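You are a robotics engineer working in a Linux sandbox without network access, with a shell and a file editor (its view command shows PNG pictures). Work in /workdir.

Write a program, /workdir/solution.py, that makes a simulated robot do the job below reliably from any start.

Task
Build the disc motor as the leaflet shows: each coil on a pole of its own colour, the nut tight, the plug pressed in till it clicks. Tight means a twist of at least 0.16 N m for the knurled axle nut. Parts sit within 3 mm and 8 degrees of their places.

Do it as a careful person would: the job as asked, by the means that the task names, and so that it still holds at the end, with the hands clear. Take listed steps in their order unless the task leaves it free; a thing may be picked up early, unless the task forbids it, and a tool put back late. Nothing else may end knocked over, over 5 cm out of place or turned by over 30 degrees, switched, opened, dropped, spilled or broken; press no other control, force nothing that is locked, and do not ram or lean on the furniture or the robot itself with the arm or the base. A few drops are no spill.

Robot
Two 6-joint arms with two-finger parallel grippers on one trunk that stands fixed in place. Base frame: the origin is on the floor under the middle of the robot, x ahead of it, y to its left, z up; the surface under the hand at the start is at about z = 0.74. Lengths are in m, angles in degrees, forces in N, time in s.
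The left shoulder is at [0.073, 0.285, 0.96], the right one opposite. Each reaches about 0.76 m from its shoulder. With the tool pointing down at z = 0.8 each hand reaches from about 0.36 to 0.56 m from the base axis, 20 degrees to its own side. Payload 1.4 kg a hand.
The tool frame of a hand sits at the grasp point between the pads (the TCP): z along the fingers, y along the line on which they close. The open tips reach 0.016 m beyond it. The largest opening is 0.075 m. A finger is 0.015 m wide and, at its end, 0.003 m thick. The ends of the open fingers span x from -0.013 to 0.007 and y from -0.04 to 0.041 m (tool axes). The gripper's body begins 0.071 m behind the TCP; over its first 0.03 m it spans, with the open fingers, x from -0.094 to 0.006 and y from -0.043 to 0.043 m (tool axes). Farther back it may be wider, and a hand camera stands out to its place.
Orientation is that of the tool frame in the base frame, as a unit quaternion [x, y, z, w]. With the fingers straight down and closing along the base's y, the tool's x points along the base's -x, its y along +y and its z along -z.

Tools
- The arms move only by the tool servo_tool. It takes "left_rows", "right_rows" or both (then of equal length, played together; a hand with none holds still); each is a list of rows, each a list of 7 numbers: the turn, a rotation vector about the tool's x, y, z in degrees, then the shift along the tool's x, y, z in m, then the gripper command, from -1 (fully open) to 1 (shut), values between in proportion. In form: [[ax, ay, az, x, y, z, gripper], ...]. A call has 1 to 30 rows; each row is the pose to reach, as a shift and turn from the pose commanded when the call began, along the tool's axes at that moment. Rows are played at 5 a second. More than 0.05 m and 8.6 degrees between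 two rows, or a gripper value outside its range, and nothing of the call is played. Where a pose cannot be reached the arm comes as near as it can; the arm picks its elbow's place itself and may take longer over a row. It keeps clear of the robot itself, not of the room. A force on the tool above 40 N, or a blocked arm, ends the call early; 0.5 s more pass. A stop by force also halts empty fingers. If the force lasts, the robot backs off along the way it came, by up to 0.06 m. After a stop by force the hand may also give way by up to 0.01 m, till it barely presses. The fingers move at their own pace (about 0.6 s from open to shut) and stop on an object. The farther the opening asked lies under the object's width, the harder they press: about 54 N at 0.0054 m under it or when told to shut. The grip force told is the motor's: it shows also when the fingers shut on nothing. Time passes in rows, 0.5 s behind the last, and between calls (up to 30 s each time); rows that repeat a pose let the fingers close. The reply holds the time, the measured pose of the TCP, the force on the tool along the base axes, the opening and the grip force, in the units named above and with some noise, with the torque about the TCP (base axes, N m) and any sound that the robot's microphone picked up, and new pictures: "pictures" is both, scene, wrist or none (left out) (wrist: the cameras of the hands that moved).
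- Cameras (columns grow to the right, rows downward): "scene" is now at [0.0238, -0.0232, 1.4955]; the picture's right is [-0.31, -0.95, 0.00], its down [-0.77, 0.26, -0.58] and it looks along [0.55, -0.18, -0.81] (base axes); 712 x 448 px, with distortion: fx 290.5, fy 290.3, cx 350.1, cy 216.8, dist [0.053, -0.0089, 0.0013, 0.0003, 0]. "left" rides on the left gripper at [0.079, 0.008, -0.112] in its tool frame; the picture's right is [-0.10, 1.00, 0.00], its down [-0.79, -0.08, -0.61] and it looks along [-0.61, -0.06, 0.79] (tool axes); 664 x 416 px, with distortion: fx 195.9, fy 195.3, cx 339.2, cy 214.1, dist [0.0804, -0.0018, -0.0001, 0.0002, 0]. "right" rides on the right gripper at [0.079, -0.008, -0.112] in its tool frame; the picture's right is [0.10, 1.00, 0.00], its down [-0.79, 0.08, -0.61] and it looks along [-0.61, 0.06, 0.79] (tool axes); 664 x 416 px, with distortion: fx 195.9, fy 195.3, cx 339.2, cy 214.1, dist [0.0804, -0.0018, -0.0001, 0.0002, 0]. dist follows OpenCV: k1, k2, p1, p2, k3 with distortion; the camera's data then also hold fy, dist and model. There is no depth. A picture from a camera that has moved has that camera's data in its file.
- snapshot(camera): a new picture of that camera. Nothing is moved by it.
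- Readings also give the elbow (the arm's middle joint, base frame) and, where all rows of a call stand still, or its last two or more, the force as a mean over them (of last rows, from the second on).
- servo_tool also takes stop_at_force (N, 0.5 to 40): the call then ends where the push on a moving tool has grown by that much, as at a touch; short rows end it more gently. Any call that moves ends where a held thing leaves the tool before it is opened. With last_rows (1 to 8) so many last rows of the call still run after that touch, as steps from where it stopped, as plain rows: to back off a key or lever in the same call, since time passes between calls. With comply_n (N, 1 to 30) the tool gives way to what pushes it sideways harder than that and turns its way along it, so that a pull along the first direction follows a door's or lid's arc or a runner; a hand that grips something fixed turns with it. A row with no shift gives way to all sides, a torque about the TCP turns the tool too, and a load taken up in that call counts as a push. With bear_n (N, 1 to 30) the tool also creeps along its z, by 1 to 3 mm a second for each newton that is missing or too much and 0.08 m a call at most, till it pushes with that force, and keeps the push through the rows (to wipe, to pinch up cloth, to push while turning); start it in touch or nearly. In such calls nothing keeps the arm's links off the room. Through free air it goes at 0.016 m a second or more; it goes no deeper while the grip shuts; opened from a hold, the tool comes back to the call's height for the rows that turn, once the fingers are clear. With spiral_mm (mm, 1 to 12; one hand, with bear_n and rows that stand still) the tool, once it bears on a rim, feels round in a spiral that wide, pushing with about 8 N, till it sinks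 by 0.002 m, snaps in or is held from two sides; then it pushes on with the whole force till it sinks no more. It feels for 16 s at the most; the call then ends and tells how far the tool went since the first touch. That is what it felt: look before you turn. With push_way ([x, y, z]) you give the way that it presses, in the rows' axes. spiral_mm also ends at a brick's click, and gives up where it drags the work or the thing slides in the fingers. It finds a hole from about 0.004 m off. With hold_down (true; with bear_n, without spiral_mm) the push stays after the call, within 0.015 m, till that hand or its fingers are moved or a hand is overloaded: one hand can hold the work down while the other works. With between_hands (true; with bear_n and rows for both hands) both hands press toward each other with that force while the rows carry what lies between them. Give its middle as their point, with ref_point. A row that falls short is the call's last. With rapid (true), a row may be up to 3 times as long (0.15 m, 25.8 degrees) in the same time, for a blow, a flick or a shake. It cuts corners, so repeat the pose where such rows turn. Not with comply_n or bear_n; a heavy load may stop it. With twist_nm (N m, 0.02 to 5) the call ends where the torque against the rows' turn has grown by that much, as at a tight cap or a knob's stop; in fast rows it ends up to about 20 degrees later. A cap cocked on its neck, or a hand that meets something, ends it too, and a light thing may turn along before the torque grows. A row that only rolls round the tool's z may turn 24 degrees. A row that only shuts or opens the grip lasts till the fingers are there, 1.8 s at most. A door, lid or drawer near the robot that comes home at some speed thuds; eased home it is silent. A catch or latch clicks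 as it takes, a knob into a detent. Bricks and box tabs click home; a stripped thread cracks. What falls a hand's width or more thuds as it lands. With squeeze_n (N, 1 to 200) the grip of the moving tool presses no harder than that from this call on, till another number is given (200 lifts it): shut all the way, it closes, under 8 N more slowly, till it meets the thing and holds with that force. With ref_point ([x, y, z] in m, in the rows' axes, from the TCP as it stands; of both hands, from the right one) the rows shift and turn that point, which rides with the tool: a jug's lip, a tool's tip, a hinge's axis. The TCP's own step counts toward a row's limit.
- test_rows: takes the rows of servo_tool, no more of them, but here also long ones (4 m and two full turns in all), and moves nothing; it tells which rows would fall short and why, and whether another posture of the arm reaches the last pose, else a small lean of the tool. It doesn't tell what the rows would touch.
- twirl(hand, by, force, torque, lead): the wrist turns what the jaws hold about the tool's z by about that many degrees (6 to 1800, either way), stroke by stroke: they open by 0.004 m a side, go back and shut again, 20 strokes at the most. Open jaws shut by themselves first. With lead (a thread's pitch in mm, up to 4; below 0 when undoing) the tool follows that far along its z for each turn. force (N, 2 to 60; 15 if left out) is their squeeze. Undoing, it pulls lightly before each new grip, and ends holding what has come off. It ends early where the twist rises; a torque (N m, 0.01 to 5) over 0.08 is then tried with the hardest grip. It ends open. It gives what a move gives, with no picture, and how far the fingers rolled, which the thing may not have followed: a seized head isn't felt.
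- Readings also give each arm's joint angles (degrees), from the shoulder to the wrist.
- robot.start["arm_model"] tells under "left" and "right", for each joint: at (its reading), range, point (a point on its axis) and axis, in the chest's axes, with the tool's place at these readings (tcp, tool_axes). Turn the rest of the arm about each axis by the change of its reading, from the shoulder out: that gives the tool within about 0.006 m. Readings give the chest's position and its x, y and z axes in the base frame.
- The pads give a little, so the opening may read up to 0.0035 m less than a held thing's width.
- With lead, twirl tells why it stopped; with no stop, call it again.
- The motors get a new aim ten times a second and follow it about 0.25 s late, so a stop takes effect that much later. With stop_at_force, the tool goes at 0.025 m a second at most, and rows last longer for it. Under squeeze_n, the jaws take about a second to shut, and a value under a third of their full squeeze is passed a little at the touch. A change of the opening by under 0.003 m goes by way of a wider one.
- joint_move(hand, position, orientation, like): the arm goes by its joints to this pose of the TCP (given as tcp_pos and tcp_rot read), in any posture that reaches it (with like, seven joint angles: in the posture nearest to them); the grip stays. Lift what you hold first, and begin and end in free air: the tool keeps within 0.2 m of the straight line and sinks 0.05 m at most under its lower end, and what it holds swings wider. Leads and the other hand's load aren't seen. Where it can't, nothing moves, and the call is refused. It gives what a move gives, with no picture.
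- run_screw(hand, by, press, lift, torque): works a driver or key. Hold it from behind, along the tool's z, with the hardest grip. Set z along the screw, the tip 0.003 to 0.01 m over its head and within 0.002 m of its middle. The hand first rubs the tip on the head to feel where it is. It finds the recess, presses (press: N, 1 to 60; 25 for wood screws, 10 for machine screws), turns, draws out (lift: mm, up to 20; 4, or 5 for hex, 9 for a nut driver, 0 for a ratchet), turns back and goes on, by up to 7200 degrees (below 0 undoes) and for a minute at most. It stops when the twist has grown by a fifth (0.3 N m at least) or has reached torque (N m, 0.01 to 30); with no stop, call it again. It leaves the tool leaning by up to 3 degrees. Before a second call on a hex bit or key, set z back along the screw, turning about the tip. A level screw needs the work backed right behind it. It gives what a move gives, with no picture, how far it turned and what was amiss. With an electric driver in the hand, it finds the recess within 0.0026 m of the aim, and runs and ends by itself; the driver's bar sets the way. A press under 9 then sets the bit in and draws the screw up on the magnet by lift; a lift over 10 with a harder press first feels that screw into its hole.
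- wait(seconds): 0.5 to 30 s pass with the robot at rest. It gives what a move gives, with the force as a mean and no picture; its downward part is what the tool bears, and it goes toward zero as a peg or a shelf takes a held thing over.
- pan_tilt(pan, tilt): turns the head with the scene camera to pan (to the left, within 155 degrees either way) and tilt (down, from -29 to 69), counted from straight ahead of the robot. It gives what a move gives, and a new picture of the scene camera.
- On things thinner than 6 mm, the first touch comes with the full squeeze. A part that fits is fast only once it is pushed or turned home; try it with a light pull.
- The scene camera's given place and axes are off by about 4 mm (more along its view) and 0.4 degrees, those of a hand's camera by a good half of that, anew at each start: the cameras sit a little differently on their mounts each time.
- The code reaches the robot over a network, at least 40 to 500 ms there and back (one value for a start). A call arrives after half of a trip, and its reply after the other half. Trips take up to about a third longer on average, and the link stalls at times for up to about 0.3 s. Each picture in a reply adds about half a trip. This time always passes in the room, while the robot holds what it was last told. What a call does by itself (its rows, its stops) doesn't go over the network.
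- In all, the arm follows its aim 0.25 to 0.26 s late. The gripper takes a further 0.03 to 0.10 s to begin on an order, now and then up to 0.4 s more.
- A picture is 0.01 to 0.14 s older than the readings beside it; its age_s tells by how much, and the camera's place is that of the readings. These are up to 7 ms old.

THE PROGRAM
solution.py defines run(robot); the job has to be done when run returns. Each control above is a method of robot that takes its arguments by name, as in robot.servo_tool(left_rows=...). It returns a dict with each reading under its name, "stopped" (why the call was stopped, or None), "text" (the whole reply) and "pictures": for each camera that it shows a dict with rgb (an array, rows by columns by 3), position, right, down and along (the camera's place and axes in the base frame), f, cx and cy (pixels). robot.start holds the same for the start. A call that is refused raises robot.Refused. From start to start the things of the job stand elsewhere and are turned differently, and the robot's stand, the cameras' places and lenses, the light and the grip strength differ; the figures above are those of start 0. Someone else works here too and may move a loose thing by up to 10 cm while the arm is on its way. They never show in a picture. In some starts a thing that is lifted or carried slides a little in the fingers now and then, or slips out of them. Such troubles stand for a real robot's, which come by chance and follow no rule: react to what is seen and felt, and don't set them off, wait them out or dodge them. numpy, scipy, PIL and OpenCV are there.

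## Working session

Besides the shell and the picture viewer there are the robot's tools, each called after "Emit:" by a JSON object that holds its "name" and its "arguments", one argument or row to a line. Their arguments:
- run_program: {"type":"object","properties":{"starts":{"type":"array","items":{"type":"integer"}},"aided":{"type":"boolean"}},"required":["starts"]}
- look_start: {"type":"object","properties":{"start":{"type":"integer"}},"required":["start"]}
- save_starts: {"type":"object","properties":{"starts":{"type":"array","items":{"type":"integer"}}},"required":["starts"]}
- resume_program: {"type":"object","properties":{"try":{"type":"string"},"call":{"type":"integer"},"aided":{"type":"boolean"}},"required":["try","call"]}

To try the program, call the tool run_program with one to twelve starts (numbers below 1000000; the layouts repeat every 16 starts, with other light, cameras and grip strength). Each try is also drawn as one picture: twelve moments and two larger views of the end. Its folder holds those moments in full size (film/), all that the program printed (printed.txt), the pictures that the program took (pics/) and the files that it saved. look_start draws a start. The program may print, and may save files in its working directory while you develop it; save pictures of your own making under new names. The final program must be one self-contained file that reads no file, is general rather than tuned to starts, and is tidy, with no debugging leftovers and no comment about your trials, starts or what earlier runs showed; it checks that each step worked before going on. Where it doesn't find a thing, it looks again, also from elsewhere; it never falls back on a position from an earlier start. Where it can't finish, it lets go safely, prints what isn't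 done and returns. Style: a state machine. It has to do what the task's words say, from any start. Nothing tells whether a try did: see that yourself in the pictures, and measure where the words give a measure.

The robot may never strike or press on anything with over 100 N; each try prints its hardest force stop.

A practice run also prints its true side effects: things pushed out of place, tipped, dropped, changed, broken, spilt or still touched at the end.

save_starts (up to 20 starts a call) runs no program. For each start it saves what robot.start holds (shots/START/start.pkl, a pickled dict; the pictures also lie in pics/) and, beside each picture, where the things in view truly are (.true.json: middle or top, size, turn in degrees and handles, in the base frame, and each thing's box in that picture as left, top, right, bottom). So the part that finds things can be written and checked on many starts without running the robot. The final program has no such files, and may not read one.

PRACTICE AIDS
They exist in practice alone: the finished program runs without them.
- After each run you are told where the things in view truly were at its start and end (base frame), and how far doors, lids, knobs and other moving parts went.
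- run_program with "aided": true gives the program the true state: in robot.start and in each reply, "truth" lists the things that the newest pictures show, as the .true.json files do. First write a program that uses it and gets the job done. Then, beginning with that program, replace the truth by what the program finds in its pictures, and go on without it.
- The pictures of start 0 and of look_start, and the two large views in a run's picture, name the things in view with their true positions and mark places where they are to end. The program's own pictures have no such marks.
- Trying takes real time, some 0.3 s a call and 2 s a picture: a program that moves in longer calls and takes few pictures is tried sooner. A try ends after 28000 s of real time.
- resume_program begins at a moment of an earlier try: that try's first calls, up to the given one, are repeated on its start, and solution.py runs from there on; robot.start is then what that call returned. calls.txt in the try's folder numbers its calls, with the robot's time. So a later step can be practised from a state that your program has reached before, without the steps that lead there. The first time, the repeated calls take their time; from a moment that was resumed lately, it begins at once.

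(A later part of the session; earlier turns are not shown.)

```bash
cd /workdir && ls && wc -l src/*.py && cat mk && cat tail.py hooks.py
```

```text
__pycache__
cfg.json
data
dev.py
ed.py
exp1.py
exp2.py
exp3.py
hooks.py
kin.py
lg
mk
mont.py
old
pics
runs
shots
solution.py
src
start0
t_a.py
t_b.py
t_c.py
t_chain.py
t_diff.py
t_far.py
t_far2.py
t_far3.py
t_gp.py
t_load.py
t_plan.py
t_plug.py
t_raw.py
t_rotor.py
t_rotor2.py
t_sc.py
t_seated.py
t_show.py
t_stray.py
t_stroke.py
t_survey.py
t_v.py
tail.py
v
   122 src/a_geometry.py
   246 src/b_vision.py
    72 src/c_kinematics.py
   160 src/d_models.py
   463 src/e_survey.py
   302 src/f_arm.py
   402 src/g_plan.py
   601 src/h_job.py
  2368 total
#!/bin/bash
# mk '{"stop":2}' builds the development program; mk final builds the final one
cd /workdir
if [ "$1" = final ]; then cat src/*.py > solution.py; else echo "${1:-{\}}" > cfg.json; cat src/*.py tail.py > solution.py; fi
python -m py_compile solution.py && wc -l solution.py


# ======================================================= development tail
import pickle, time, os, sys, json
np.set_printoptions(precision=1, suppress=True, linewidth=200)
CFG = json.load(open('/workdir/cfg.json'))
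CFG.update(CFG.get('per', {}).get(os.getcwd().split('start')[-1], {}))
LOG = []; T0 = time.time()
class Budget(BaseException): pass
class Spy:
    def __init__(s, robot):
        s.r, s.start, s.Refused, s.calls, s.truth, s.time, s.last, s.own_ = robot, robot.start, robot.Refused, 0, {}, 0, None, 0
    def __getattr__(s, name):
        if name.startswith('__'): raise AttributeError(name)
        f = getattr(s.r, name)
        def call(**k):
            s.calls += 1
            s.own = getattr(s, 'own_', 0); s.own_ = s.own + 1
            if s.own > CFG.get('budget', 150): raise Budget()
            rep = f(**k); s.last = rep
            s.time = rep.get('time', s.time)
            if rep.get('truth'): s.truth = rep['truth']
            if rep.get('stopped'): say('   stop', name, rep['stopped'])
            odd = [l for l in rep['text'].splitlines() if not l.startswith(('time', 'left_', 'right_', 'chest', 'head pan')) and 'picture' not in l.lower() and 'joints allow' not in l]
            if odd and name != 'snapshot' and name != 'pan_tilt': say('   txt', str(odd)[:400], [k for k in rep if k not in s.start and k not in ('stopped', 'text') and 'allow' not in k])
            return rep
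        return call
SPY = None
def say(*a):
    print('[%d %.0f]' % (SPY.calls, SPY.time), *a, file=OUT, flush=True)
def things():
    t = SPY.truth
    return t['things'] if isinstance(t, dict) and 'things' in t else t
def true_rel(job, pos, name):
    """true minus estimated place of a part, in mm, both relative to the stator"""
    T = things()
    if not T: return None
    st = [t for t in T if 'stator' in t['name']]
    if st: job._st = st[0]
    if not hasattr(job, '_st'): return None
    S = job.bench.stator; yaw = azimuth_of(S[:3, 0]); ty = job._st['yaw'] * DEG
    ty = yaw + wrap(ty - yaw, np.pi)
    St = standing(np.r_[np.array(job._st['centre'][:2]) - .02 * level(ty)[:2], TABLE], ty)
    C = [apply(S @ inverse(St), t['centre']) - pos for t in T if name.split()[-1] in t['name']]
    if not C: return None
    d = min(C, key=norm); h = azimuth_of(job.arm.pose[:3, 2] - job.arm.pose[:3, 0] * 0.5)
    return (turn(-UP * h) @ d / MM)
def keep(tag, **k):
    for n, v in k.items():
        if isinstance(v, View): k[n] = (v.rgb.astype(np.uint8), v.pose.copy(), v.focal, v.centre, v.lens, np.packbits(v.blocked))
    pickle.dump((tag, SPY.calls, k), DUMP); DUMP.flush()
def hook(owner, name, after):
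    f = owner[name] if isinstance(owner, dict) else getattr(owner, name)
    def g(*a, **k):
        r = f(*a, **k); after(r, *a, **k); return r
    g.__name__ = name
    if isinstance(owner, dict): owner[name] = g
    else: setattr(owner, name, g)
if CFG.get('exp'): exec(open('/workdir/' + CFG['exp']).read())
exec(open('/workdir/hooks.py').read())
def run(robot):
    global SPY, OUT, DUMP, JOB
    OUT, DUMP = open('log.txt', 'w'), open('dump.pkl', 'wb')
    SPY = Spy(robot)
    if CFG.get('resume'):
        JOB = U(open(CFG['resume'], 'rb')).load(); SPY.calls = int(CFG['resume'].split('_')[-2])
        JOB.begin = getattr(JOB, CFG.get('state', 'survey'))
    else: JOB = Job(SPY)
    if CFG.get('resume'):
        for k, v in dict(rise=0.0).items(): JOB.__dict__.setdefault(k, v)
        for a in JOB.arms: a.__dict__.setdefault('heard', '')
    if CFG.get('steps'): JOB.steps = [leaflet_steps()[i] for i in CFG['steps']]
    try: JOB.run()
    except Budget: say('BUDGET')
    say('END', [s[0].kind.name for s in JOB.steps], 'wall %.0f cpu %.0f' % (time.time() - T0, time.process_time()))
NAMED = {**{'K' + k.name: k for k in KINDS}, 'S0': STATOR, 'S1': COIL_TRAY, 'S2': PARTS_TRAY}
class P(pickle.Pickler):
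    def persistent_id(s, o):
        if isinstance(o, Spy): return 'spy'
        for n, v in NAMED.items():
            if o is v: return n
        if isinstance(o, type) and globals().get(o.__name__) is o: return 'C' + o.__name__
    def reducer_override(s, o):
        if globals().get(type(o).__name__) is type(o) and hasattr(o, '__dict__') and not isinstance(o, dict):
            import copyreg
            return copyreg._reconstructor, (type(o), object, None), {k: v for k, v in o.__dict__.items() if k != 'begin'}
        return NotImplemented
class U(pickle.Unpickler):
    def find_class(s, m, n):
        if n == '_reconstructor': return lambda c, b, st: c() if c is Counter else object.__new__(c)
        return super().find_class(m, n)
    def persistent_load(s, n):
        return globals().get('SPY') if n == 'spy' else NAMED[n] if n in NAMED else globals()[n[1:]]
def save_state(job, name):
    ch, job.bench.chart = job.bench.chart, (job.bench.chart if name != 'survey' else None)
    P(open('state_%d_%s.pkl' % (SPY.calls, name), 'wb')).dump(job); job.bench.chart = ch
def mm(v): return None if v is None else np.round(v, 1)
def wrap_state(name):
    f = getattr(Job, name)
    def g(job):
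        if name in CFG.get('save', ['survey']): save_state(job, name)
        if name == 'survey' and len(job.bench.mounted) >= CFG.get('stop', 99): return None
        t = time.process_time(); say('==', name, job.kind.name if job.steps else '')
        try: return f(job)
        except Setback as e: say('!!', e); raise
    g.__name__ = name; setattr(Job, name, g)
for _n in 'begin survey calibrate choose inspect decide grasp carry align enter release verify recover relay drag tighten snug press withdraw start_thread search retake finish'.split():
    if hasattr(Job, _n): wrap_state(_n)
FITS = []
hook(globals(), 'fit_shape', lambda r, *a, **k: FITS.append(r))
def _sight(r, arm, view, bench, others=(), **k):
    f = FITS[-1]; say('   sight', r is not None, 'sup %.2f n %d' % (f.support, f.count), 'corr', mm(twist_between(arm._before, arm.pose) / ([MM] * 3 + [DEG] * 3)))
    keep('sight', view=view, motor=[(k.name, s) for k, s in bench.mounted], stator=bench.stator if r is None else r, ok=r is not None,
         held=(JOB.kind.name, arm.pose @ JOB.held.pose) if JOB.held else None)
    if JOB.held and r is not None and JOB.target is not None: say('   held true-est', mm(true_rel(JOB, apply(bench.stator @ inverse(r), JOB.carried()[:3, 3]), JOB.kind.name)),
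                     'off target', mm((JOB.carried()[:3, 3] - (r @ JOB.target)[:3, 3]) / MM))
hook(Arm, 'sight', _sight)
def _look(r, arm): arm._before = arm.pose
hook(Arm, 'look', _look)
def _locate(r, view, bench, kind, place, floor, *a, **k):
    if r[0] is None or sys._getframe(2).f_code.co_name == 'search' and r[1] < .45: return
    say('   locate score %.2f' % r[1], 'moved', mm((r[0][:3, 3] - place) / MM), 'tilt %.0f' % (np.arccos(np.clip(r[0][2, 2], -1, 1)) / DEG),
        'true-est', mm(true_rel(JOB, r[0][:3, 3], kind.name)))
    keep('locate', view=view, kind=kind.name, place=place, floor=floor, pose=r[0], score=r[1])
hook(globals(), 'locate', _locate)
def _hold(r, job, view, held, *more):
    f = r; H = held.pose
    say('   hold w %.1f sup %.2f' % (job.arm.width / MM, f.support), 'at', mm(H[:3, 3] / MM), 'raw', mm(f.pose[:3, 3] / MM),
        'axis', mm(np.array([np.arctan2(-H[0, 2], -H[2, 2]), np.arcsin(H[1, 2])]) / DEG), 'raw', mm(np.array([np.arctan2(-f.pose[0, 2], -f.pose[2, 2]), np.arcsin(f.pose[1, 2])]) / DEG))
    keep('hold', view=view, kind=job.kind.name, mount=job.arm.mount, held=H, raw=f.pose)
hook(Job, 'measure_hold', _hold)
def _plan(r, job, *a, **k):
    r = job.pick
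    say('   plan', r.arm and r.arm.hand, 'cost %.1f' % r.cost, 'RELAY' if r.goal else '', '' if r.pull is None else 'PULL %s' % mm(r.pull / MM), 'part', np.round(job.part.pose[:3, 3] * 1000), 'cant %.0f' % (np.arcsin(r.tool[2, 1]) / DEG) if r.arm else '', r.arm and 'joints %s' % mm(r.arm.joints(r.tool) / DEG), r.arm and 'pitch %.0f' % (np.arccos(-r.tool[2, 2]) / DEG))
hook(Job, 'plan', _plan)
def _glide(r, arm, aim, *a, **k):
    who = sys._getframe(2).f_code.co_name
    if who in ('lower', 'tighten', 'press', 'drag', 'snug') or who == 'enter' and CFG.get('verbose'): say('   glide', who, k or '', 'lag', mm(twist_between(aim, arm.reading)[:3] / MM), 'F', mm(arm.force), 'w %.1f' % (arm.width / MM), 'T', np.round(arm.torque * 100),
        'off', mm((JOB.carried()[:3, 3] - JOB.over_mouth(0)[:3, 3]) / MM) if JOB.held and JOB.motor is not None else '')
hook(Arm, 'glide', _glide)
def _seated(r, view, bench, stator, seat):
    say('   seated sup %.2f n %d' % (r.support, r.count), mm(((inverse(stator) @ r.pose)[:3, 3] - seat.pose[:3, 3]) / MM), 'true-seat', mm(true_rel(JOB, (bench.stator @ seat.pose)[:3, 3], seat.kind.name)))
    keep('seated', view=view, motor=[(k.name, s) for k, s in bench.mounted], stator=stator, held=(seat.kind.name, r.pose))
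hook(globals(), 'seated', _seated)

def _circle(r, arm, middle, radius):
    say('   circle %.1f' % (radius / MM), 'lag', mm(arm.trail / MM), 'F', mm(arm.force), 'off', mm((JOB.carried()[:3, 3] - JOB.over_mouth(0)[:3, 3]) / MM))
hook(Arm, 'circle', _circle)
def _play(r, arm, aims, *a, **k):
    if 'twist_nm' in k: say('   turn n', len(aims), 'lag', mm(twist_between(aims[-1], arm.reading) / ([MM] * 3 + [DEG] * 3)), 'F', mm(arm.force), 'T', np.round(arm.torque * 100), 'w %.1f' % (arm.width / MM), 'rise %.1f' % (JOB.rise / MM), 'pitch %.0f' % (np.arccos(-arm.pose[2, 2]) / DEG),
        [(t['centre'][2], t['yaw']) for t in things() or [] if 'nut' in t['name'] or 'stator' in t['name']])
hook(Arm, 'play', _play)

def _choose(r, bench, kind):
    if sys._getframe(2).f_code.co_name == 'choose': say('   cands', [(s.tint, np.round(s.position * 1000).tolist(), round(s.area * 1e6), 'F' * s.fresh) for s in r[:4]])
hook(Bench, 'candidates', _choose)
```

```bash
cd /workdir && cat src/h_job.py
```

```text
# ---------------------------------------------------------------- the job

THREAD_PITCH = 1.5 * MM
# Twists on the nut. They are well over the 0.16 N m asked for, as the joints' friction blurs the reading.
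STALL, TIGHT = 0.35, 0.45
SEATED = 2.2 * MM  # a part that shows higher than this over its seat is not home
FIRM = 28  # the hardest push on the plug


def leaflet_steps():
    """The seats to be filled, step by step; within a step their order is free."""
    steps = [[Seat(COILS[colour], at, POLE_FOOT, POLE_TOP, 16) for at, own in zip(POLES, POLE_COLOURS) if own == colour]
             for colour in ("red", "yellow", "blue")]
    stack = ((BEARING, 0, 24), (SPACER, 10, 20), (BEARING, 22, 12), (ROTOR, 0, 0), (COLLAR, 32, 12), (NUT, 47, 0))
    steps += [[Seat(kind, (0, 0), SHOULDER + above, SHOULDER + 32 if kind is ROTOR else AXLE_TOP, slides)]
              for kind, above, slides in stack]
    return steps + [[Seat(PLUG, SOCKET, SOCKET_FLOOR, SOCKET_TOP)]]


class Estimate:
    """A part's pose with the covariance of its twist."""

    LOOSE = np.square([4 * MM] * 3 + [5 * DEG] * 3)

    def __init__(self, pose, doubt):
        self.pose, self.doubt = pose, doubt

    def within(self, other):
        """The same estimate in the frame of another pose."""
        axes = np.kron(np.eye(2), other[:3, :3].T)
        return Estimate(inverse(other) @ self.pose, axes @ self.doubt @ axes.T)

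    def measure(self, view, shape, reach, masked=True):
        """The fit close to the estimate, unless the picture speaks clearly for one farther off."""
        close = fit_shape(view, shape, self.pose, [2 * MM] * 3 + [1 * DEG] * 3, reaches=(3, 2, 1.5, 1.5), masked=masked)
        start, _ = seek(view, shape, self.pose, reach, masked=masked, on_level=False)
        start = shifted(self.pose, start[:3, 3] - self.pose[:3, 3])
        free = fit_shape(view, shape, start, np.diag(self.LOOSE), masked=masked)
        return free if free.support > close.support + 0.05 else close

    def take(self, fit, eye):
        """Weigh in a fit; how far off it lies from the eye is known only by its size, and so less well."""
        ray = np.r_[fit.pose[:3, 3] - eye, 0, 0, 0]
        noise = np.linalg.inv(fit.information + np.diag(1 / self.LOOSE)) + np.outer(ray, ray) * 0.007 ** 2
        gain = self.doubt @ np.linalg.inv(self.doubt + noise + covariance(np.eye(3), [0.1 * MM] * 3 + [1.5 * DEG] * 3))
        self.pose = nudged(self.pose, gain @ (twist_between(self.pose, fit.pose) - 0.004 * ray))
        self.doubt = self.doubt - gain @ self.doubt


def at_rest(view, kind, pose, floors):
    """The estimate of a located part, which most likely touches one of these floors and may well be flat on it."""
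    flat = kind.flat(pose[:3, :3])
    is_flat = norm(turn_vector(flat @ pose[:3, :3].T)) < 6 * DEG
    rotation, tilt = (flat, 0.3 * DEG) if is_flat else (pose[:3, :3], 5 * DEG)
    gaps = pose[2, 3] - kind.depth(rotation) - np.array(floors)
    gap = gaps[(np.abs(gaps) + 2 * MM * (gaps != gaps[0])).argmin()]
    touches = abs(gap) < 9 * MM if is_flat else gap < 3 * MM
    ray = pose[:3, 3] - view.eye
    part = Estimate(frame(pose[:3, 3] - ray * gap / ray[2] * touches, rotation),
                    covariance(np.eye(3), [0.01, 0.01, (1.5 if touches else 4) * MM, tilt, tilt, 5 * DEG]))
    part.take(part.measure(view, kind.shape, 5), view.eye)
    return part


def seated(view, bench, stator, seat):
    """The fit of a part on its seat, or hung up anywhere above it."""
    others, fits = [(STATOR, stator)] + bench.riders(stator), []
    for rise in np.arange(0, seat.travel + 2 * MM, 3 * MM):
        pose = stator @ shifted(seat.pose, UP * rise)
        trace = Trace(view, seat.kind.shape, pose, others)
        fits.append((trace.best_shift(view, 1.5, 0.75)[1] if len(trace) > 8 else 0.0, pose))
    fits = [fit_shape(view, seat.kind.shape, pose, [0.5 * MM, 0.5 * MM, 3 * MM, 1.5 * DEG, 1.5 * DEG, 2 * DEG], others, (3, 2, 1.5))
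            for _, pose in fits[:1] + sorted(fits[1:], key=lambda each: -each[0])[:2]]
    for fit in fits:
        fit.support *= min(fit.count / 45, 1)
    return max(fits, key=lambda fit: fit.support + 0.08 * (fit is fits[0]))


def pinched(kind, pose, width):
    """The poses, in the tool's frame, that a part may have once the pads have closed on it: squared up, or as it was."""
    poses = [frame(pose[:3, 3] * [1, 0, 1], pose[:3, :3])]
    if kind.round and abs(pose[1, 2]) < 0.8:
        normal = unit(Y_AXIS - pose[:3, 2] * pose[1, 2])
    else:
        normal = pose[:3, 2 if kind.round else int(width > np.mean(kind.spans))]
    squared = frame(poses[0][:3, 3], swing(normal * np.sign(normal[1]), Y_AXIS) @ pose[:3, :3])
    return [squared] + poses * bool(abs(normal[1]) < np.cos(7 * DEG))


class Job:
    """The state machine. Each state is a method that gives the next one."""

    PATIENCE = {"picks": 10, "looks": 40, "entries": 5, "searches": 3, "strokes": 60}
    SETBACKS = 8

    def __init__(self, robot):
        self.robot, self.bench = robot, Bench()
        self.arms = [Arm(robot, hand) for hand in ("left", "right")]
        self.steps = leaflet_steps()
        self.tries, self.trusted = Counter(), {}
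        self.arm = self.sighting = self.part = self.pick = self.held = self.seat = self.target = self.motor = None
        self.span, self.rise, self.aside = 0.0, 0.0, np.zeros(3)
        self.placed = self.tight = False

    @property
    def kind(self):
        return self.steps[0][0].kind

    def run(self):
        state = self.begin
        while state:
            try:
                state = state()
            except (Setback, self.robot.Refused) as trouble:
                print(f"{self.kind.name if self.steps else 'end'}: {trouble}")
                self.tries["setbacks"] += 1
                over = self.tries["setbacks"] - self.SETBACKS
                state = self.recover if over <= 0 else self.finish if over <= 2 else self.report

    # ------------------------------------------------------------ helpers

    def count(self, what):
        """Count one more try of this sort for the present part; a setback when there have been too many."""
        self.tries[what] += 1
        if self.tries[what] > self.PATIENCE[what]:
            self.tries[what] = 0
            raise Setback(f"too many {what}")

    def room(self):
        return Room(self.bench, self.sighting if self.held else None)

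    def nearest_arm(self, place):
        return min(self.arms, key=lambda arm: norm(place - arm.linkage.base))

    def travel(self, arm, pose):
        """Take an arm to a pose by a clear way, with the other one parked."""
        for other in self.arms:
            if other is not arm:
                self.park(other)
        self.drive(arm, pose)

    def park(self, arm):
        if not arm.parked:
            self.drive(arm, arm.poses(parking(arm)))
            arm.parked = True

    def drive(self, arm, pose):
        holding = self.held and arm is self.arm
        body = laden(self.span, self.kind, self.held.pose) if holding else hand_points(arm.opening)
        stops = route(arm, self.room(), pose, body)
        if stops is None:
            raise Setback("no clear way for the arm")
        if not arm.sweep(stops):
            raise Setback("the arm was stopped on its way")

    def plan(self, takers):
        self.pick = plan(self.bench, Room(self.bench, self.sighting), self.arms, takers, self.steps[0], self.part.pose)

    def measure_hold(self, view, *guesses):
        """The fit of the held part in the tool's frame, however it has swivelled there; a setback if it is gone."""
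        arm = self.arm
        if min(self.kind.height, *self.kind.spans) - 5 * MM < arm.width < self.span + 6 * MM:
            view = copy(view)
            view.pose = arm.mount
            fit = max((guess.measure(view, self.kind.shape, 12, masked=False) for guess in guesses), key=lambda each: each.support)
            for angle in np.array([-60, -45, -30, -15, 15, 30, 45, 60]) * DEG if fit.support < 0.45 else ():
                swivelled = frame(ANCHOR, turn(Y_AXIS * angle)) @ frame(-ANCHOR) @ guesses[0].pose
                other = Estimate(swivelled, guesses[0].doubt).measure(view, self.kind.shape, 12, masked=False)
                fit = other if other.support > max(fit.support + 0.1, 0.5) else fit
            if fit.support > 0.3:
                return fit
        raise Setback("it is not in the fingers as it should be")

    def has_slid(self, view):
        """Whether the part has moved in the fingers; its pose there is brought up to date."""
        held, eye = self.held, self.arm.mount[:3, 3]
        fit = self.measure_hold(view, held)
        aside = norm(np.cross(fit.pose[:3, 3] - held.pose[:3, 3], unit(held.pose[:3, 3] - eye)))
        tilt = angle_between(fit.pose[:3, 2], held.pose[:3, 2])
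        if aside < 0.8 * MM and tilt < 4 * DEG:
            return False
        down = np.r_[self.arm.pose[2, :3], 0, 0, 0]
        held.doubt = held.doubt + np.outer(down, down) * (2 * aside) ** 2 + covariance(
            np.eye(3), [1 * MM + tilt * 0.02, 0.5 * MM, 1 * MM + tilt * 0.02, 0.5 * DEG, tilt, 0.5 * DEG])
        held.take(fit, eye)
        return True

    def carried(self):
        return self.arm.pose @ self.held.pose

    def over_mouth(self, height):
        """The part's pose with its foot this far above the mouth of its seat."""
        pose = frame([*self.target[:2, 3], self.seat.pose[2, 3] + self.seat.travel + height], self.target[:3, :3])
        return shifted(self.motor @ pose, self.aside)

    def miss(self, height=0.0):
        """The way from the carried part to that pose."""
        return (self.over_mouth(height) - self.carried())[:3, 3]

    def sunk(self):
        return self.miss()[2]

    def lower(self, depth, radii):
        """Let the part down in stages, this far past the mouth. Where it is held up, circle to feel for the way."""
        arm, radii = self.arm, list(radii)
        free, leeway = arm.trail, 6 * MM
        while self.sunk() < depth - 1.5 * MM and "snap" not in arm.heard:
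            pressure, drift = (arm.trail - free)[2], self.miss() * [1, 1, 0]
            steer = unit(drift) * np.clip(norm(drift) - 1.5 * MM, 0, leeway)
            leeway -= norm(steer)
            if pressure < 3.2 * MM:
                if arm.glide(shifted(arm.command, steer - UP * min(depth - self.sunk(), 6.5 * MM - pressure)), 0.004)["stopped"]:
                    break
            elif radii:
                arm.circle(shifted(arm.command, steer), radii.pop(0) * MM)
                if (arm.trail - free)[2] < pressure - 1.5 * MM:
                    arm.glide(shifted(arm.command, 0.7 * (arm.trail - free) * [1, 1, 0] - UP * 2 * MM))
            else:
                break

    def lift_off_motor(self):
        """Raise the held part straight up, clear of the axle."""
        clear = TABLE + (AXLE_TOP + 15) * MM + self.kind.depth(self.carried()[:3, :3])
        self.arm.move(shifted(self.arm.pose, UP * max(clear - self.carried()[2, 3], 5 * MM)), 0.008)

    def let_go(self, play, rise):
        arm = self.arm
        arm.play([arm.reading] * 3, self.span + play)
        self.held = None
        arm.move(shifted(arm.pose, way_out(arm.pose) * rise))

    def put_down(self, goal):
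        """Put the held part on the bench. False if this goal is not within reach."""
        arm = self.arm
        for _ in range(3):
            tool = inverse(self.held.pose)
            cost, index = goal.best(arm, self.room(), tool, self.span)
            if not np.isfinite(cost):
                return False
            self.travel(arm, shifted(goal.poses[index], UP * goal.rises[index]) @ tool)
            if self.tries["setbacks"] > self.SETBACKS / 2 or not self.has_slid(arm.look()):
                break
        arm.move(shifted(goal.poses[index], -UP * 3 * MM) @ inverse(self.held.pose), 0.006)
        self.let_go(PICK_PLAY, 0.05)
        return True

    def unhand(self):
        """Free the working hand and lift it clear; what it still holds goes on the bench."""
        arm = self.arm
        if not arm or not self.held and self.room().clearance(arm.pose[None], hand_points(arm.width))[0] > 0.012:
            return
        if self.held:
            arm.play([arm.reading] * 2)
        if self.held and arm.width > 6 * MM:
            if self.bench.carries(self.carried()[:3, 3]):
                self.lift_off_motor()
            for spot in free_spots(self.bench, self.room(), self.kind, [arm]):
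                if self.put_down(upright_goal(self.kind, spot, azimuth_of(spot - arm.linkage.base), anyhow=True)):
                    return
        self.let_go(max(PICK_PLAY, arm.opening - self.span), max(0.01, min(0.06, TABLE + 0.17 - arm.pose[2, 3])))

    def look_at_seat(self):
        """The fit of the part that should be on the present seat; its height over the seat is noted."""
        arm, seat = self.arm, self.seat
        view = arm.look()
        stator = arm.sight(view, self.bench, [(self.kind.shape, self.bench.stator @ shifted(seat.pose, UP * self.rise))])
        if stator is None:
            return None
        fit = seated(view, self.bench, stator, seat)
        if fit.support < 0.3:
            return None
        self.motor, self.rise = stator, (inverse(stator) @ fit.pose)[2, 3] - seat.pose[2, 3]
        return fit

    def swing_back(self):
        """Open on the nut and go to the start of the next stroke. Gives the tool's poses along that stroke."""
        arm = self.arm
        self.count("strokes")
        nut = self.motor @ shifted(self.seat.pose, UP * max(self.rise, 0))
        path = stroke(arm, self.room(), nut, [grasp.tool for grasp in side_grasps(NUT, range(0, 60, 5))], 128)
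        if len(path) < 3:
            raise Setback("the nut is out of reach")
        arm.opening = self.span + PICK_PLAY
        if norm(twist_between(arm.pose, path[-1])[:3]) > 0.02:
            self.travel(arm, shifted(path[0], UP * 0.035))
            arm.move(path[0], 0.007)
        else:
            back = [arm.aim_for(pose) for pose in path[::-1]]
            arm.play([arm.command, *steps_between(arm.command, back[0]), *back[1:], back[-1]])
        return path

    # ------------------------------------------------------------ states

    def begin(self):
        for arm in self.arms:
            arm.sweep([tucked(arm.linkage.backward(arm.reading)[0]), tucked(parking(arm)[0]), parking(arm)])
            arm.parked = True
        return self.survey

    def survey(self):
        """With the arms out of the way, look over the whole bench."""
        for arm in self.arms:
            self.park(arm)
        self.sighting = None
        if not any(self.bench.survey(View(self.robot.pan_tilt(pan=pan, tilt=tilt)["pictures"]["scene"]))
                   for pan, tilt in ((0, 60), (-15, 55), (15, 55), (0, 50))):
            raise Setback("the motor is not in view")
        for arm in self.arms:
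            if self.bench.moved and arm.hand in self.trusted:
                arm.misreading = self.trusted[arm.hand]
            self.trusted[arm.hand] = copy(arm.misreading)
        return self.carry if self.held else self.verify if self.placed else self.choose

    def calibrate(self):
        """Teach the arm where it truly is, from a few views of the motor."""
        arm = self.arm
        self.count("looks")
        arm.opening = WIDEST
        for heading in (0, -30, 30, -15, 15):
            for pose in viewpoints(arm, self.room(), apply(self.bench.stator, UP * 0.03), 0.26, [heading]):
                self.travel(arm, pose)
                if arm.sight(arm.look(), self.bench) is None or arm.calibrated:
                    return self.survey
        raise Setback("the hand's camera cannot be placed")

    def choose(self):
        """Pick out the likeliest sighting of the next part."""
        candidates = self.bench.candidates(self.kind)
        if not candidates:
            return self.search
        self.sighting, self.tries["close looks"] = candidates[0], 0
        self.part = Estimate(frame([*self.sighting.position[:2], self.sighting.floor + self.kind.height / 2]), np.eye(6))
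        self.plan(self.arms)
        return self.inspect

    def search(self):
        """The part shows nowhere: look to both sides with the head, then all over the motor with a hand."""
        bench, kind = self.bench, self.kind
        self.count("searches")
        for pan in (50, -50):
            bench.glance(View(self.robot.pan_tilt(pan=pan, tilt=55)["pictures"]["scene"]))
        if bench.candidates(kind):
            return self.choose
        arm = self.arm = self.nearest_arm(bench.stator[:3, 3])
        if not arm.calibrated:
            return self.calibrate
        arm.opening = WIDEST
        for pose in viewpoints(arm, self.room(), apply(bench.stator, UP * 0.03), 0.2, (-35, 35)):
            self.travel(arm, pose)
            view = arm.look()
            arm.sight(view, bench)
            for place in apply(bench.stator, np.array(list(product(range(-80, 121, 40), range(-80, 81, 40), [0]))) * MM):
                pose, score = locate(view, bench, kind, place, [bench.floor(place)])
                if score > 0.6:
                    bench.note_stray(kind, pose)
        bench.misses = []
        return self.survey

    def inspect(self):
        """Look at the part from close by; where that came to nothing before, look from another side."""
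        bench, place = self.bench, self.part.pose[:3, 3]
        arm = self.arm = self.pick.arm or self.nearest_arm(place)
        if not arm.calibrated:
            return self.calibrate
        self.count("looks")
        looked, missed = self.tries["close looks"], bench.missed(self.sighting)
        if self.pick.arm and (looked or not (missed or bench.carries(place))):
            arm.opening, poses = self.pick.grasp.opening, [self.pick.hover]
        else:
            arm.opening, poses = WIDEST, viewpoints(arm, self.room(), place, 0.14)
        if poses:
            self.travel(arm, poses[missed % len(poses)])
            view, floors = arm.look(), bench.floors(self.sighting)
            if bench.carries(place):
                arm.sight(view, bench, [(self.kind.shape, self.part.pose)])
            pose, score = locate(view, bench, self.kind, place, floors, self.part.pose if looked else None)
            if score > 0.5:
                self.sighting = min(bench.sightings, key=lambda each: norm((each.position - pose[:3, 3])[:2]) - 8 * MM * (each is self.sighting))
                self.part = at_rest(view, self.kind, pose, floors)
                self.tries["close looks"] += 1
                return self.decide
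        bench.misses.append(self.sighting.position)
        return self.survey

    def decide(self):
        """Plan anew for the part as it was found. A much changed plan needs another look, but not without end."""
        arm, settled = self.arm, self.tries["close looks"] > 2
        for seat in self.steps[0]:
            offset = (self.part.pose - self.bench.stator @ seat.pose)[:3, 3]
            if norm(offset[:2]) < 4 * MM and self.kind is not PLUG and offset[2] < (seat.travel + SEATED if self.kind is NUT else SEATED):
                self.seat, self.rise, self.placed, self.span = seat, offset[2], True, self.kind.spans[0]
                return self.verify
        self.plan([arm] if settled else self.arms)
        if not self.pick.arm:
            self.bench.misses.append(self.sighting.position)
            return self.survey
        change = twist_between(arm.pose, self.pick.hover)
        if self.pick.arm is not arm or norm(change[:3]) > 0.04 or norm(change[3:]) > 35 * DEG:
            if not settled:
                return self.inspect
            self.travel(arm, self.pick.hover)
        return self.grasp if self.pick.pull is None else self.drag

    def drag(self):
        """Bear on the rim of the part's bore with the shut fingers and draw it within reach."""
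        arm, pick, force = self.arm, self.pick, 9 if self.kind is ROTOR else 3
        self.count("picks")
        arm.opening = 0
        arm.move(shifted(pick.tool, UP * 0.025))
        arm.glide(arm.aim_for(shifted(pick.tool, UP * 6 * MM)), 0.008)
        arm.settle(shifted(pick.tool, UP * 4 * MM), 1.5 * MM, 2 * MM)
        way = steps_between(pick.tool, shifted(pick.tool, pick.pull), 3 * MM)
        arm.play([arm.aim_to_bear(pick.tool, force * share) for share in np.linspace(0, 1, 6)]
                 + [arm.aim_to_bear(pose, force) for pose in [pick.tool, *way, way[-1]]])
        arm.move(shifted(arm.pose, UP * 0.04))
        return self.survey

    def grasp(self):
        arm, pick = self.arm, self.pick
        self.count("picks")
        arm.opening = pick.grasp.opening
        arm.move(shifted(pick.tool, way_out(pick.tool) * 0.035))
        arm.glide(arm.aim_for(pick.tool), 0.007)
        if norm(twist_between(arm.pose, pick.tool)[:3]) > 7 * MM:
            raise Setback("the fingers met something")
        arm.settle(pick.tool, 1.5 * MM, 1.5 * MM)
        arm.grip(0, 2)
        before, self.span = Estimate(frame(self.part.pose[:3, 3], pick.part[:3, :3]), self.part.doubt).within(arm.pose), pick.grasp.span
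        doubt = before.doubt + covariance(np.eye(3), [0.6 * MM] * 3 + [0.7 * DEG] * 3)
        guesses = [Estimate(pose, doubt * (4 if pick.goal else 1)) for pose in pinched(self.kind, before.pose, arm.width)]
        fit = self.measure_hold(arm.look(), *guesses)
        held = min(guesses, key=lambda guess: displacement(guess.pose, fit.pose))
        held.take(fit, arm.mount[:3, 3])
        self.held, self.span = held, arm.width + 2.2 * MM
        if self.bench.carries(self.part.pose[:3, 3]):
            self.lift_off_motor()
        else:
            arm.move(shifted(arm.pose, way_out(arm.pose) * 0.04), 0.01)
        return self.relay if pick.goal else self.carry

    def relay(self):
        """Put the part where it can be taken anew."""
        if not self.put_down(self.pick.goal):
            raise Setback("it cannot be set down as it is held")
        return self.survey

    def carry(self):
        """Bring the part high over its seat."""
        arm, tool = self.arm, inverse(self.held.pose)
        goal = motor_goal(self.bench.stator, self.steps[0])
        cost, index = goal.best(arm, self.room(), tool, self.span)
        if not np.isfinite(cost):
            raise Setback("it cannot be put in place as it is held")
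        pose = goal.poses[index]
        if self.kind is NUT:
            pose = [*stroke(arm, self.room(), pose, [tool], 80) @ self.held.pose, pose][0]
        self.target, self.seat, self.aside = inverse(self.bench.stator) @ pose, goal.seats[index], np.zeros(3)
        self.travel(arm, shifted(pose, UP * goal.rises[index]) @ tool)
        return self.align

    def align(self):
        """Line the part up a little above the mouth of its seat, by pictures that show both."""
        arm, before = self.arm, self.bench.stator
        self.count("looks")
        view, held = arm.look(), self.held.pose
        if self.has_slid(view) and angle_between(held[:3, 2], self.held.pose[:3, 2]) > 8 * DEG:
            self.lift_off_motor()
            return self.carry
        self.motor = arm.sight(view, self.bench, [(self.kind.shape, self.carried())])
        if self.motor is None:
            return self.survey
        if self.bench.stator is not before:
            return self.carry
        miss = twist_between(self.carried(), self.over_mouth(self.seat.poise + 1 * MM))
        if norm(miss[:2]) < 4.5 * MM and abs(miss[2]) < 6 * MM and norm(miss[3:]) < 1.5 * DEG:
            return self.enter
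        arm.move(self.over_mouth(self.seat.poise) @ inverse(self.held.pose))
        return self.align

    def enter(self):
        """Steer the part into the mouth. The hand keeps sinking meanwhile, so that its friction stays the same."""
        arm, seat = self.arm, self.seat
        self.count("entries")
        for attempt in range(3):
            for height in (*np.arange(-self.sunk() - 12 * MM, 9 * MM, -12 * MM), 6 * MM, 3 * MM, 1 * MM):
                arm.glide(shifted(arm.command, self.miss(height)))
            if attempt == 2 or norm(self.miss()[:2]) < (1.2 + 0.3 * attempt) * MM:
                break
            arm.glide(shifted(arm.command, UP * 12 * MM))
        arm.heard = ""
        self.lower(self.over_mouth(0)[2, 3] - (self.motor @ self.target)[2, 3], (2, 3.5) if self.kind in (NUT, PLUG) else (2, 3.5, 5))
        if self.kind is NUT:
            return self.start_thread if self.sunk() > 2.2 * MM else self.withdraw
        if self.kind is PLUG:
            return self.press if self.sunk() > 1.5 * MM else self.withdraw
        return self.release if self.sunk() > seat.travel - seat.slides - 3.5 * MM else self.withdraw

    def withdraw(self):
        """Lift the part out of the mouth, and aim a little to another side for the next try."""
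        arm = self.arm
        arm.move(shifted(arm.pose, UP * (self.sunk() + self.seat.poise + 5 * MM)), 0.006)
        bearing = (0, 180, 90, -90, 0)[self.tries["entries"] % 5] * DEG
        self.aside = level(azimuth_of(arm.pose[:3, 2] - arm.pose[:3, 0]) + bearing) * 1.5 * MM
        return self.align

    def press(self):
        """Push the plug on until it clicks."""
        arm = self.arm
        for _ in range(8):
            if "snap" in arm.heard:
                return self.release
            if arm.force[2] > FIRM or arm.glide(shifted(arm.command, -UP * 3 * MM), 0.002)["stopped"]:
                break
        return self.release if "snap" in arm.heard else self.withdraw

    def start_thread(self):
        """Give the nut its first turn, bearing on it lightly."""
        arm, tool = self.arm, inverse(self.held.pose)
        nut = self.over_mouth(-self.sunk())
        path = stroke(arm, self.room(), shifted(nut, -UP * 3 * MM), [tool], 80)
        if len(path) < 3:
            raise Setback("the nut cannot be turned as it is held")
        arm.play([arm.aim_for(pose) for pose in [*path[1:], path[-1]]], twist_nm=STALL)
        self.rise = self.carried()[2, 3] - (self.motor @ self.seat.pose)[2, 3]
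        self.held, self.placed = None, True
        return self.tighten

    def tighten(self):
        """One quick stroke on the nut: swing back, take hold and turn."""
        arm, path = self.arm, self.swing_back()
        if (self.tries["strokes"] % 4 == 1 or self.rise < 1 * MM) and self.look_at_seat() is None:
            return self.verify
        aims = [arm.aim_for(pose) for pose in path]
        stopped = arm.play([arm.command] * 2 + aims[1:] + aims[-1:], opening=0, twist_nm=STALL)["stopped"]
        self.rise -= THREAD_PITCH * abs(twist_between(path[0], arm.pose)[5]) / (2 * np.pi)
        return self.snug if stopped or self.rise < -0.5 * MM else self.tighten

    def snug(self):
        """With the nut down on the collar, turn it in small steps until the twist is beyond doubt."""
        arm, path = self.arm, self.swing_back()
        if self.look_at_seat() is None or self.rise > SEATED:
            return self.tighten
        arm.grip(0, 2)
        axle, twists = frame(self.motor[:3, 3]), []
        for _ in range(8):
            arm.glide(axle @ standing((0, 0, 0), -3 * DEG) @ inverse(axle) @ arm.command, rest=2)
            twists.append((arm.torque + np.cross((arm.pose - axle)[:3, 3], arm.force))[2])
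            if twists[-1] > TIGHT:
                break
        self.tight = twists[-1] > TIGHT or min(twists[-3:]) > STALL - 0.05
        return self.release if self.tight else self.tighten

    def release(self):
        rise = self.sunk() + self.seat.poise + 3 * MM if self.held else 0.025
        self.rise, self.placed = 0.0, True
        self.let_go(RELEASE_PLAY, rise)
        return self.verify

    def verify(self):
        """See that the part has come to sit where it belongs; if it does not show, look from other sides."""
        arm, seat = self.arm, self.seat
        fit = self.look_at_seat()
        for heading in (0, -35, 35):
            for pose in viewpoints(arm, self.room(), apply(self.bench.stator, seat.pose[:3, 3]), 0.17, [heading]) if fit is None else ():
                arm.opening = WIDEST
                self.travel(arm, pose)
                fit = self.look_at_seat()
        if fit and self.kind is NUT and not self.tight:
            return self.tighten
        self.placed = False
        if fit is None:
            raise Setback("it is not on its seat")
        if self.rise > SEATED and self.kind is not PLUG:
            self.bench.note_stray(self.kind, self.bench.stator @ inverse(self.motor) @ fit.pose)
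            raise Setback("it is hung up above its seat")
        self.bench.mount(seat)
        self.steps[0].remove(seat)
        self.steps, self.tries = [step for step in self.steps if step], Counter()
        return self.survey if self.steps else self.finish

    def recover(self):
        """After a setback, free the hand and take stock."""
        self.unhand()
        return self.survey

    def finish(self):
        if self.steps:
            self.unhand()
        for arm in self.arms:
            self.park(arm)
        return self.report

    def report(self):
        left = [seat.kind.name for step in self.steps for seat in step]
        print("Not done: " + ", ".join(left) if left else "The motor is built.")


def run(robot):
    Job(robot).run()
```

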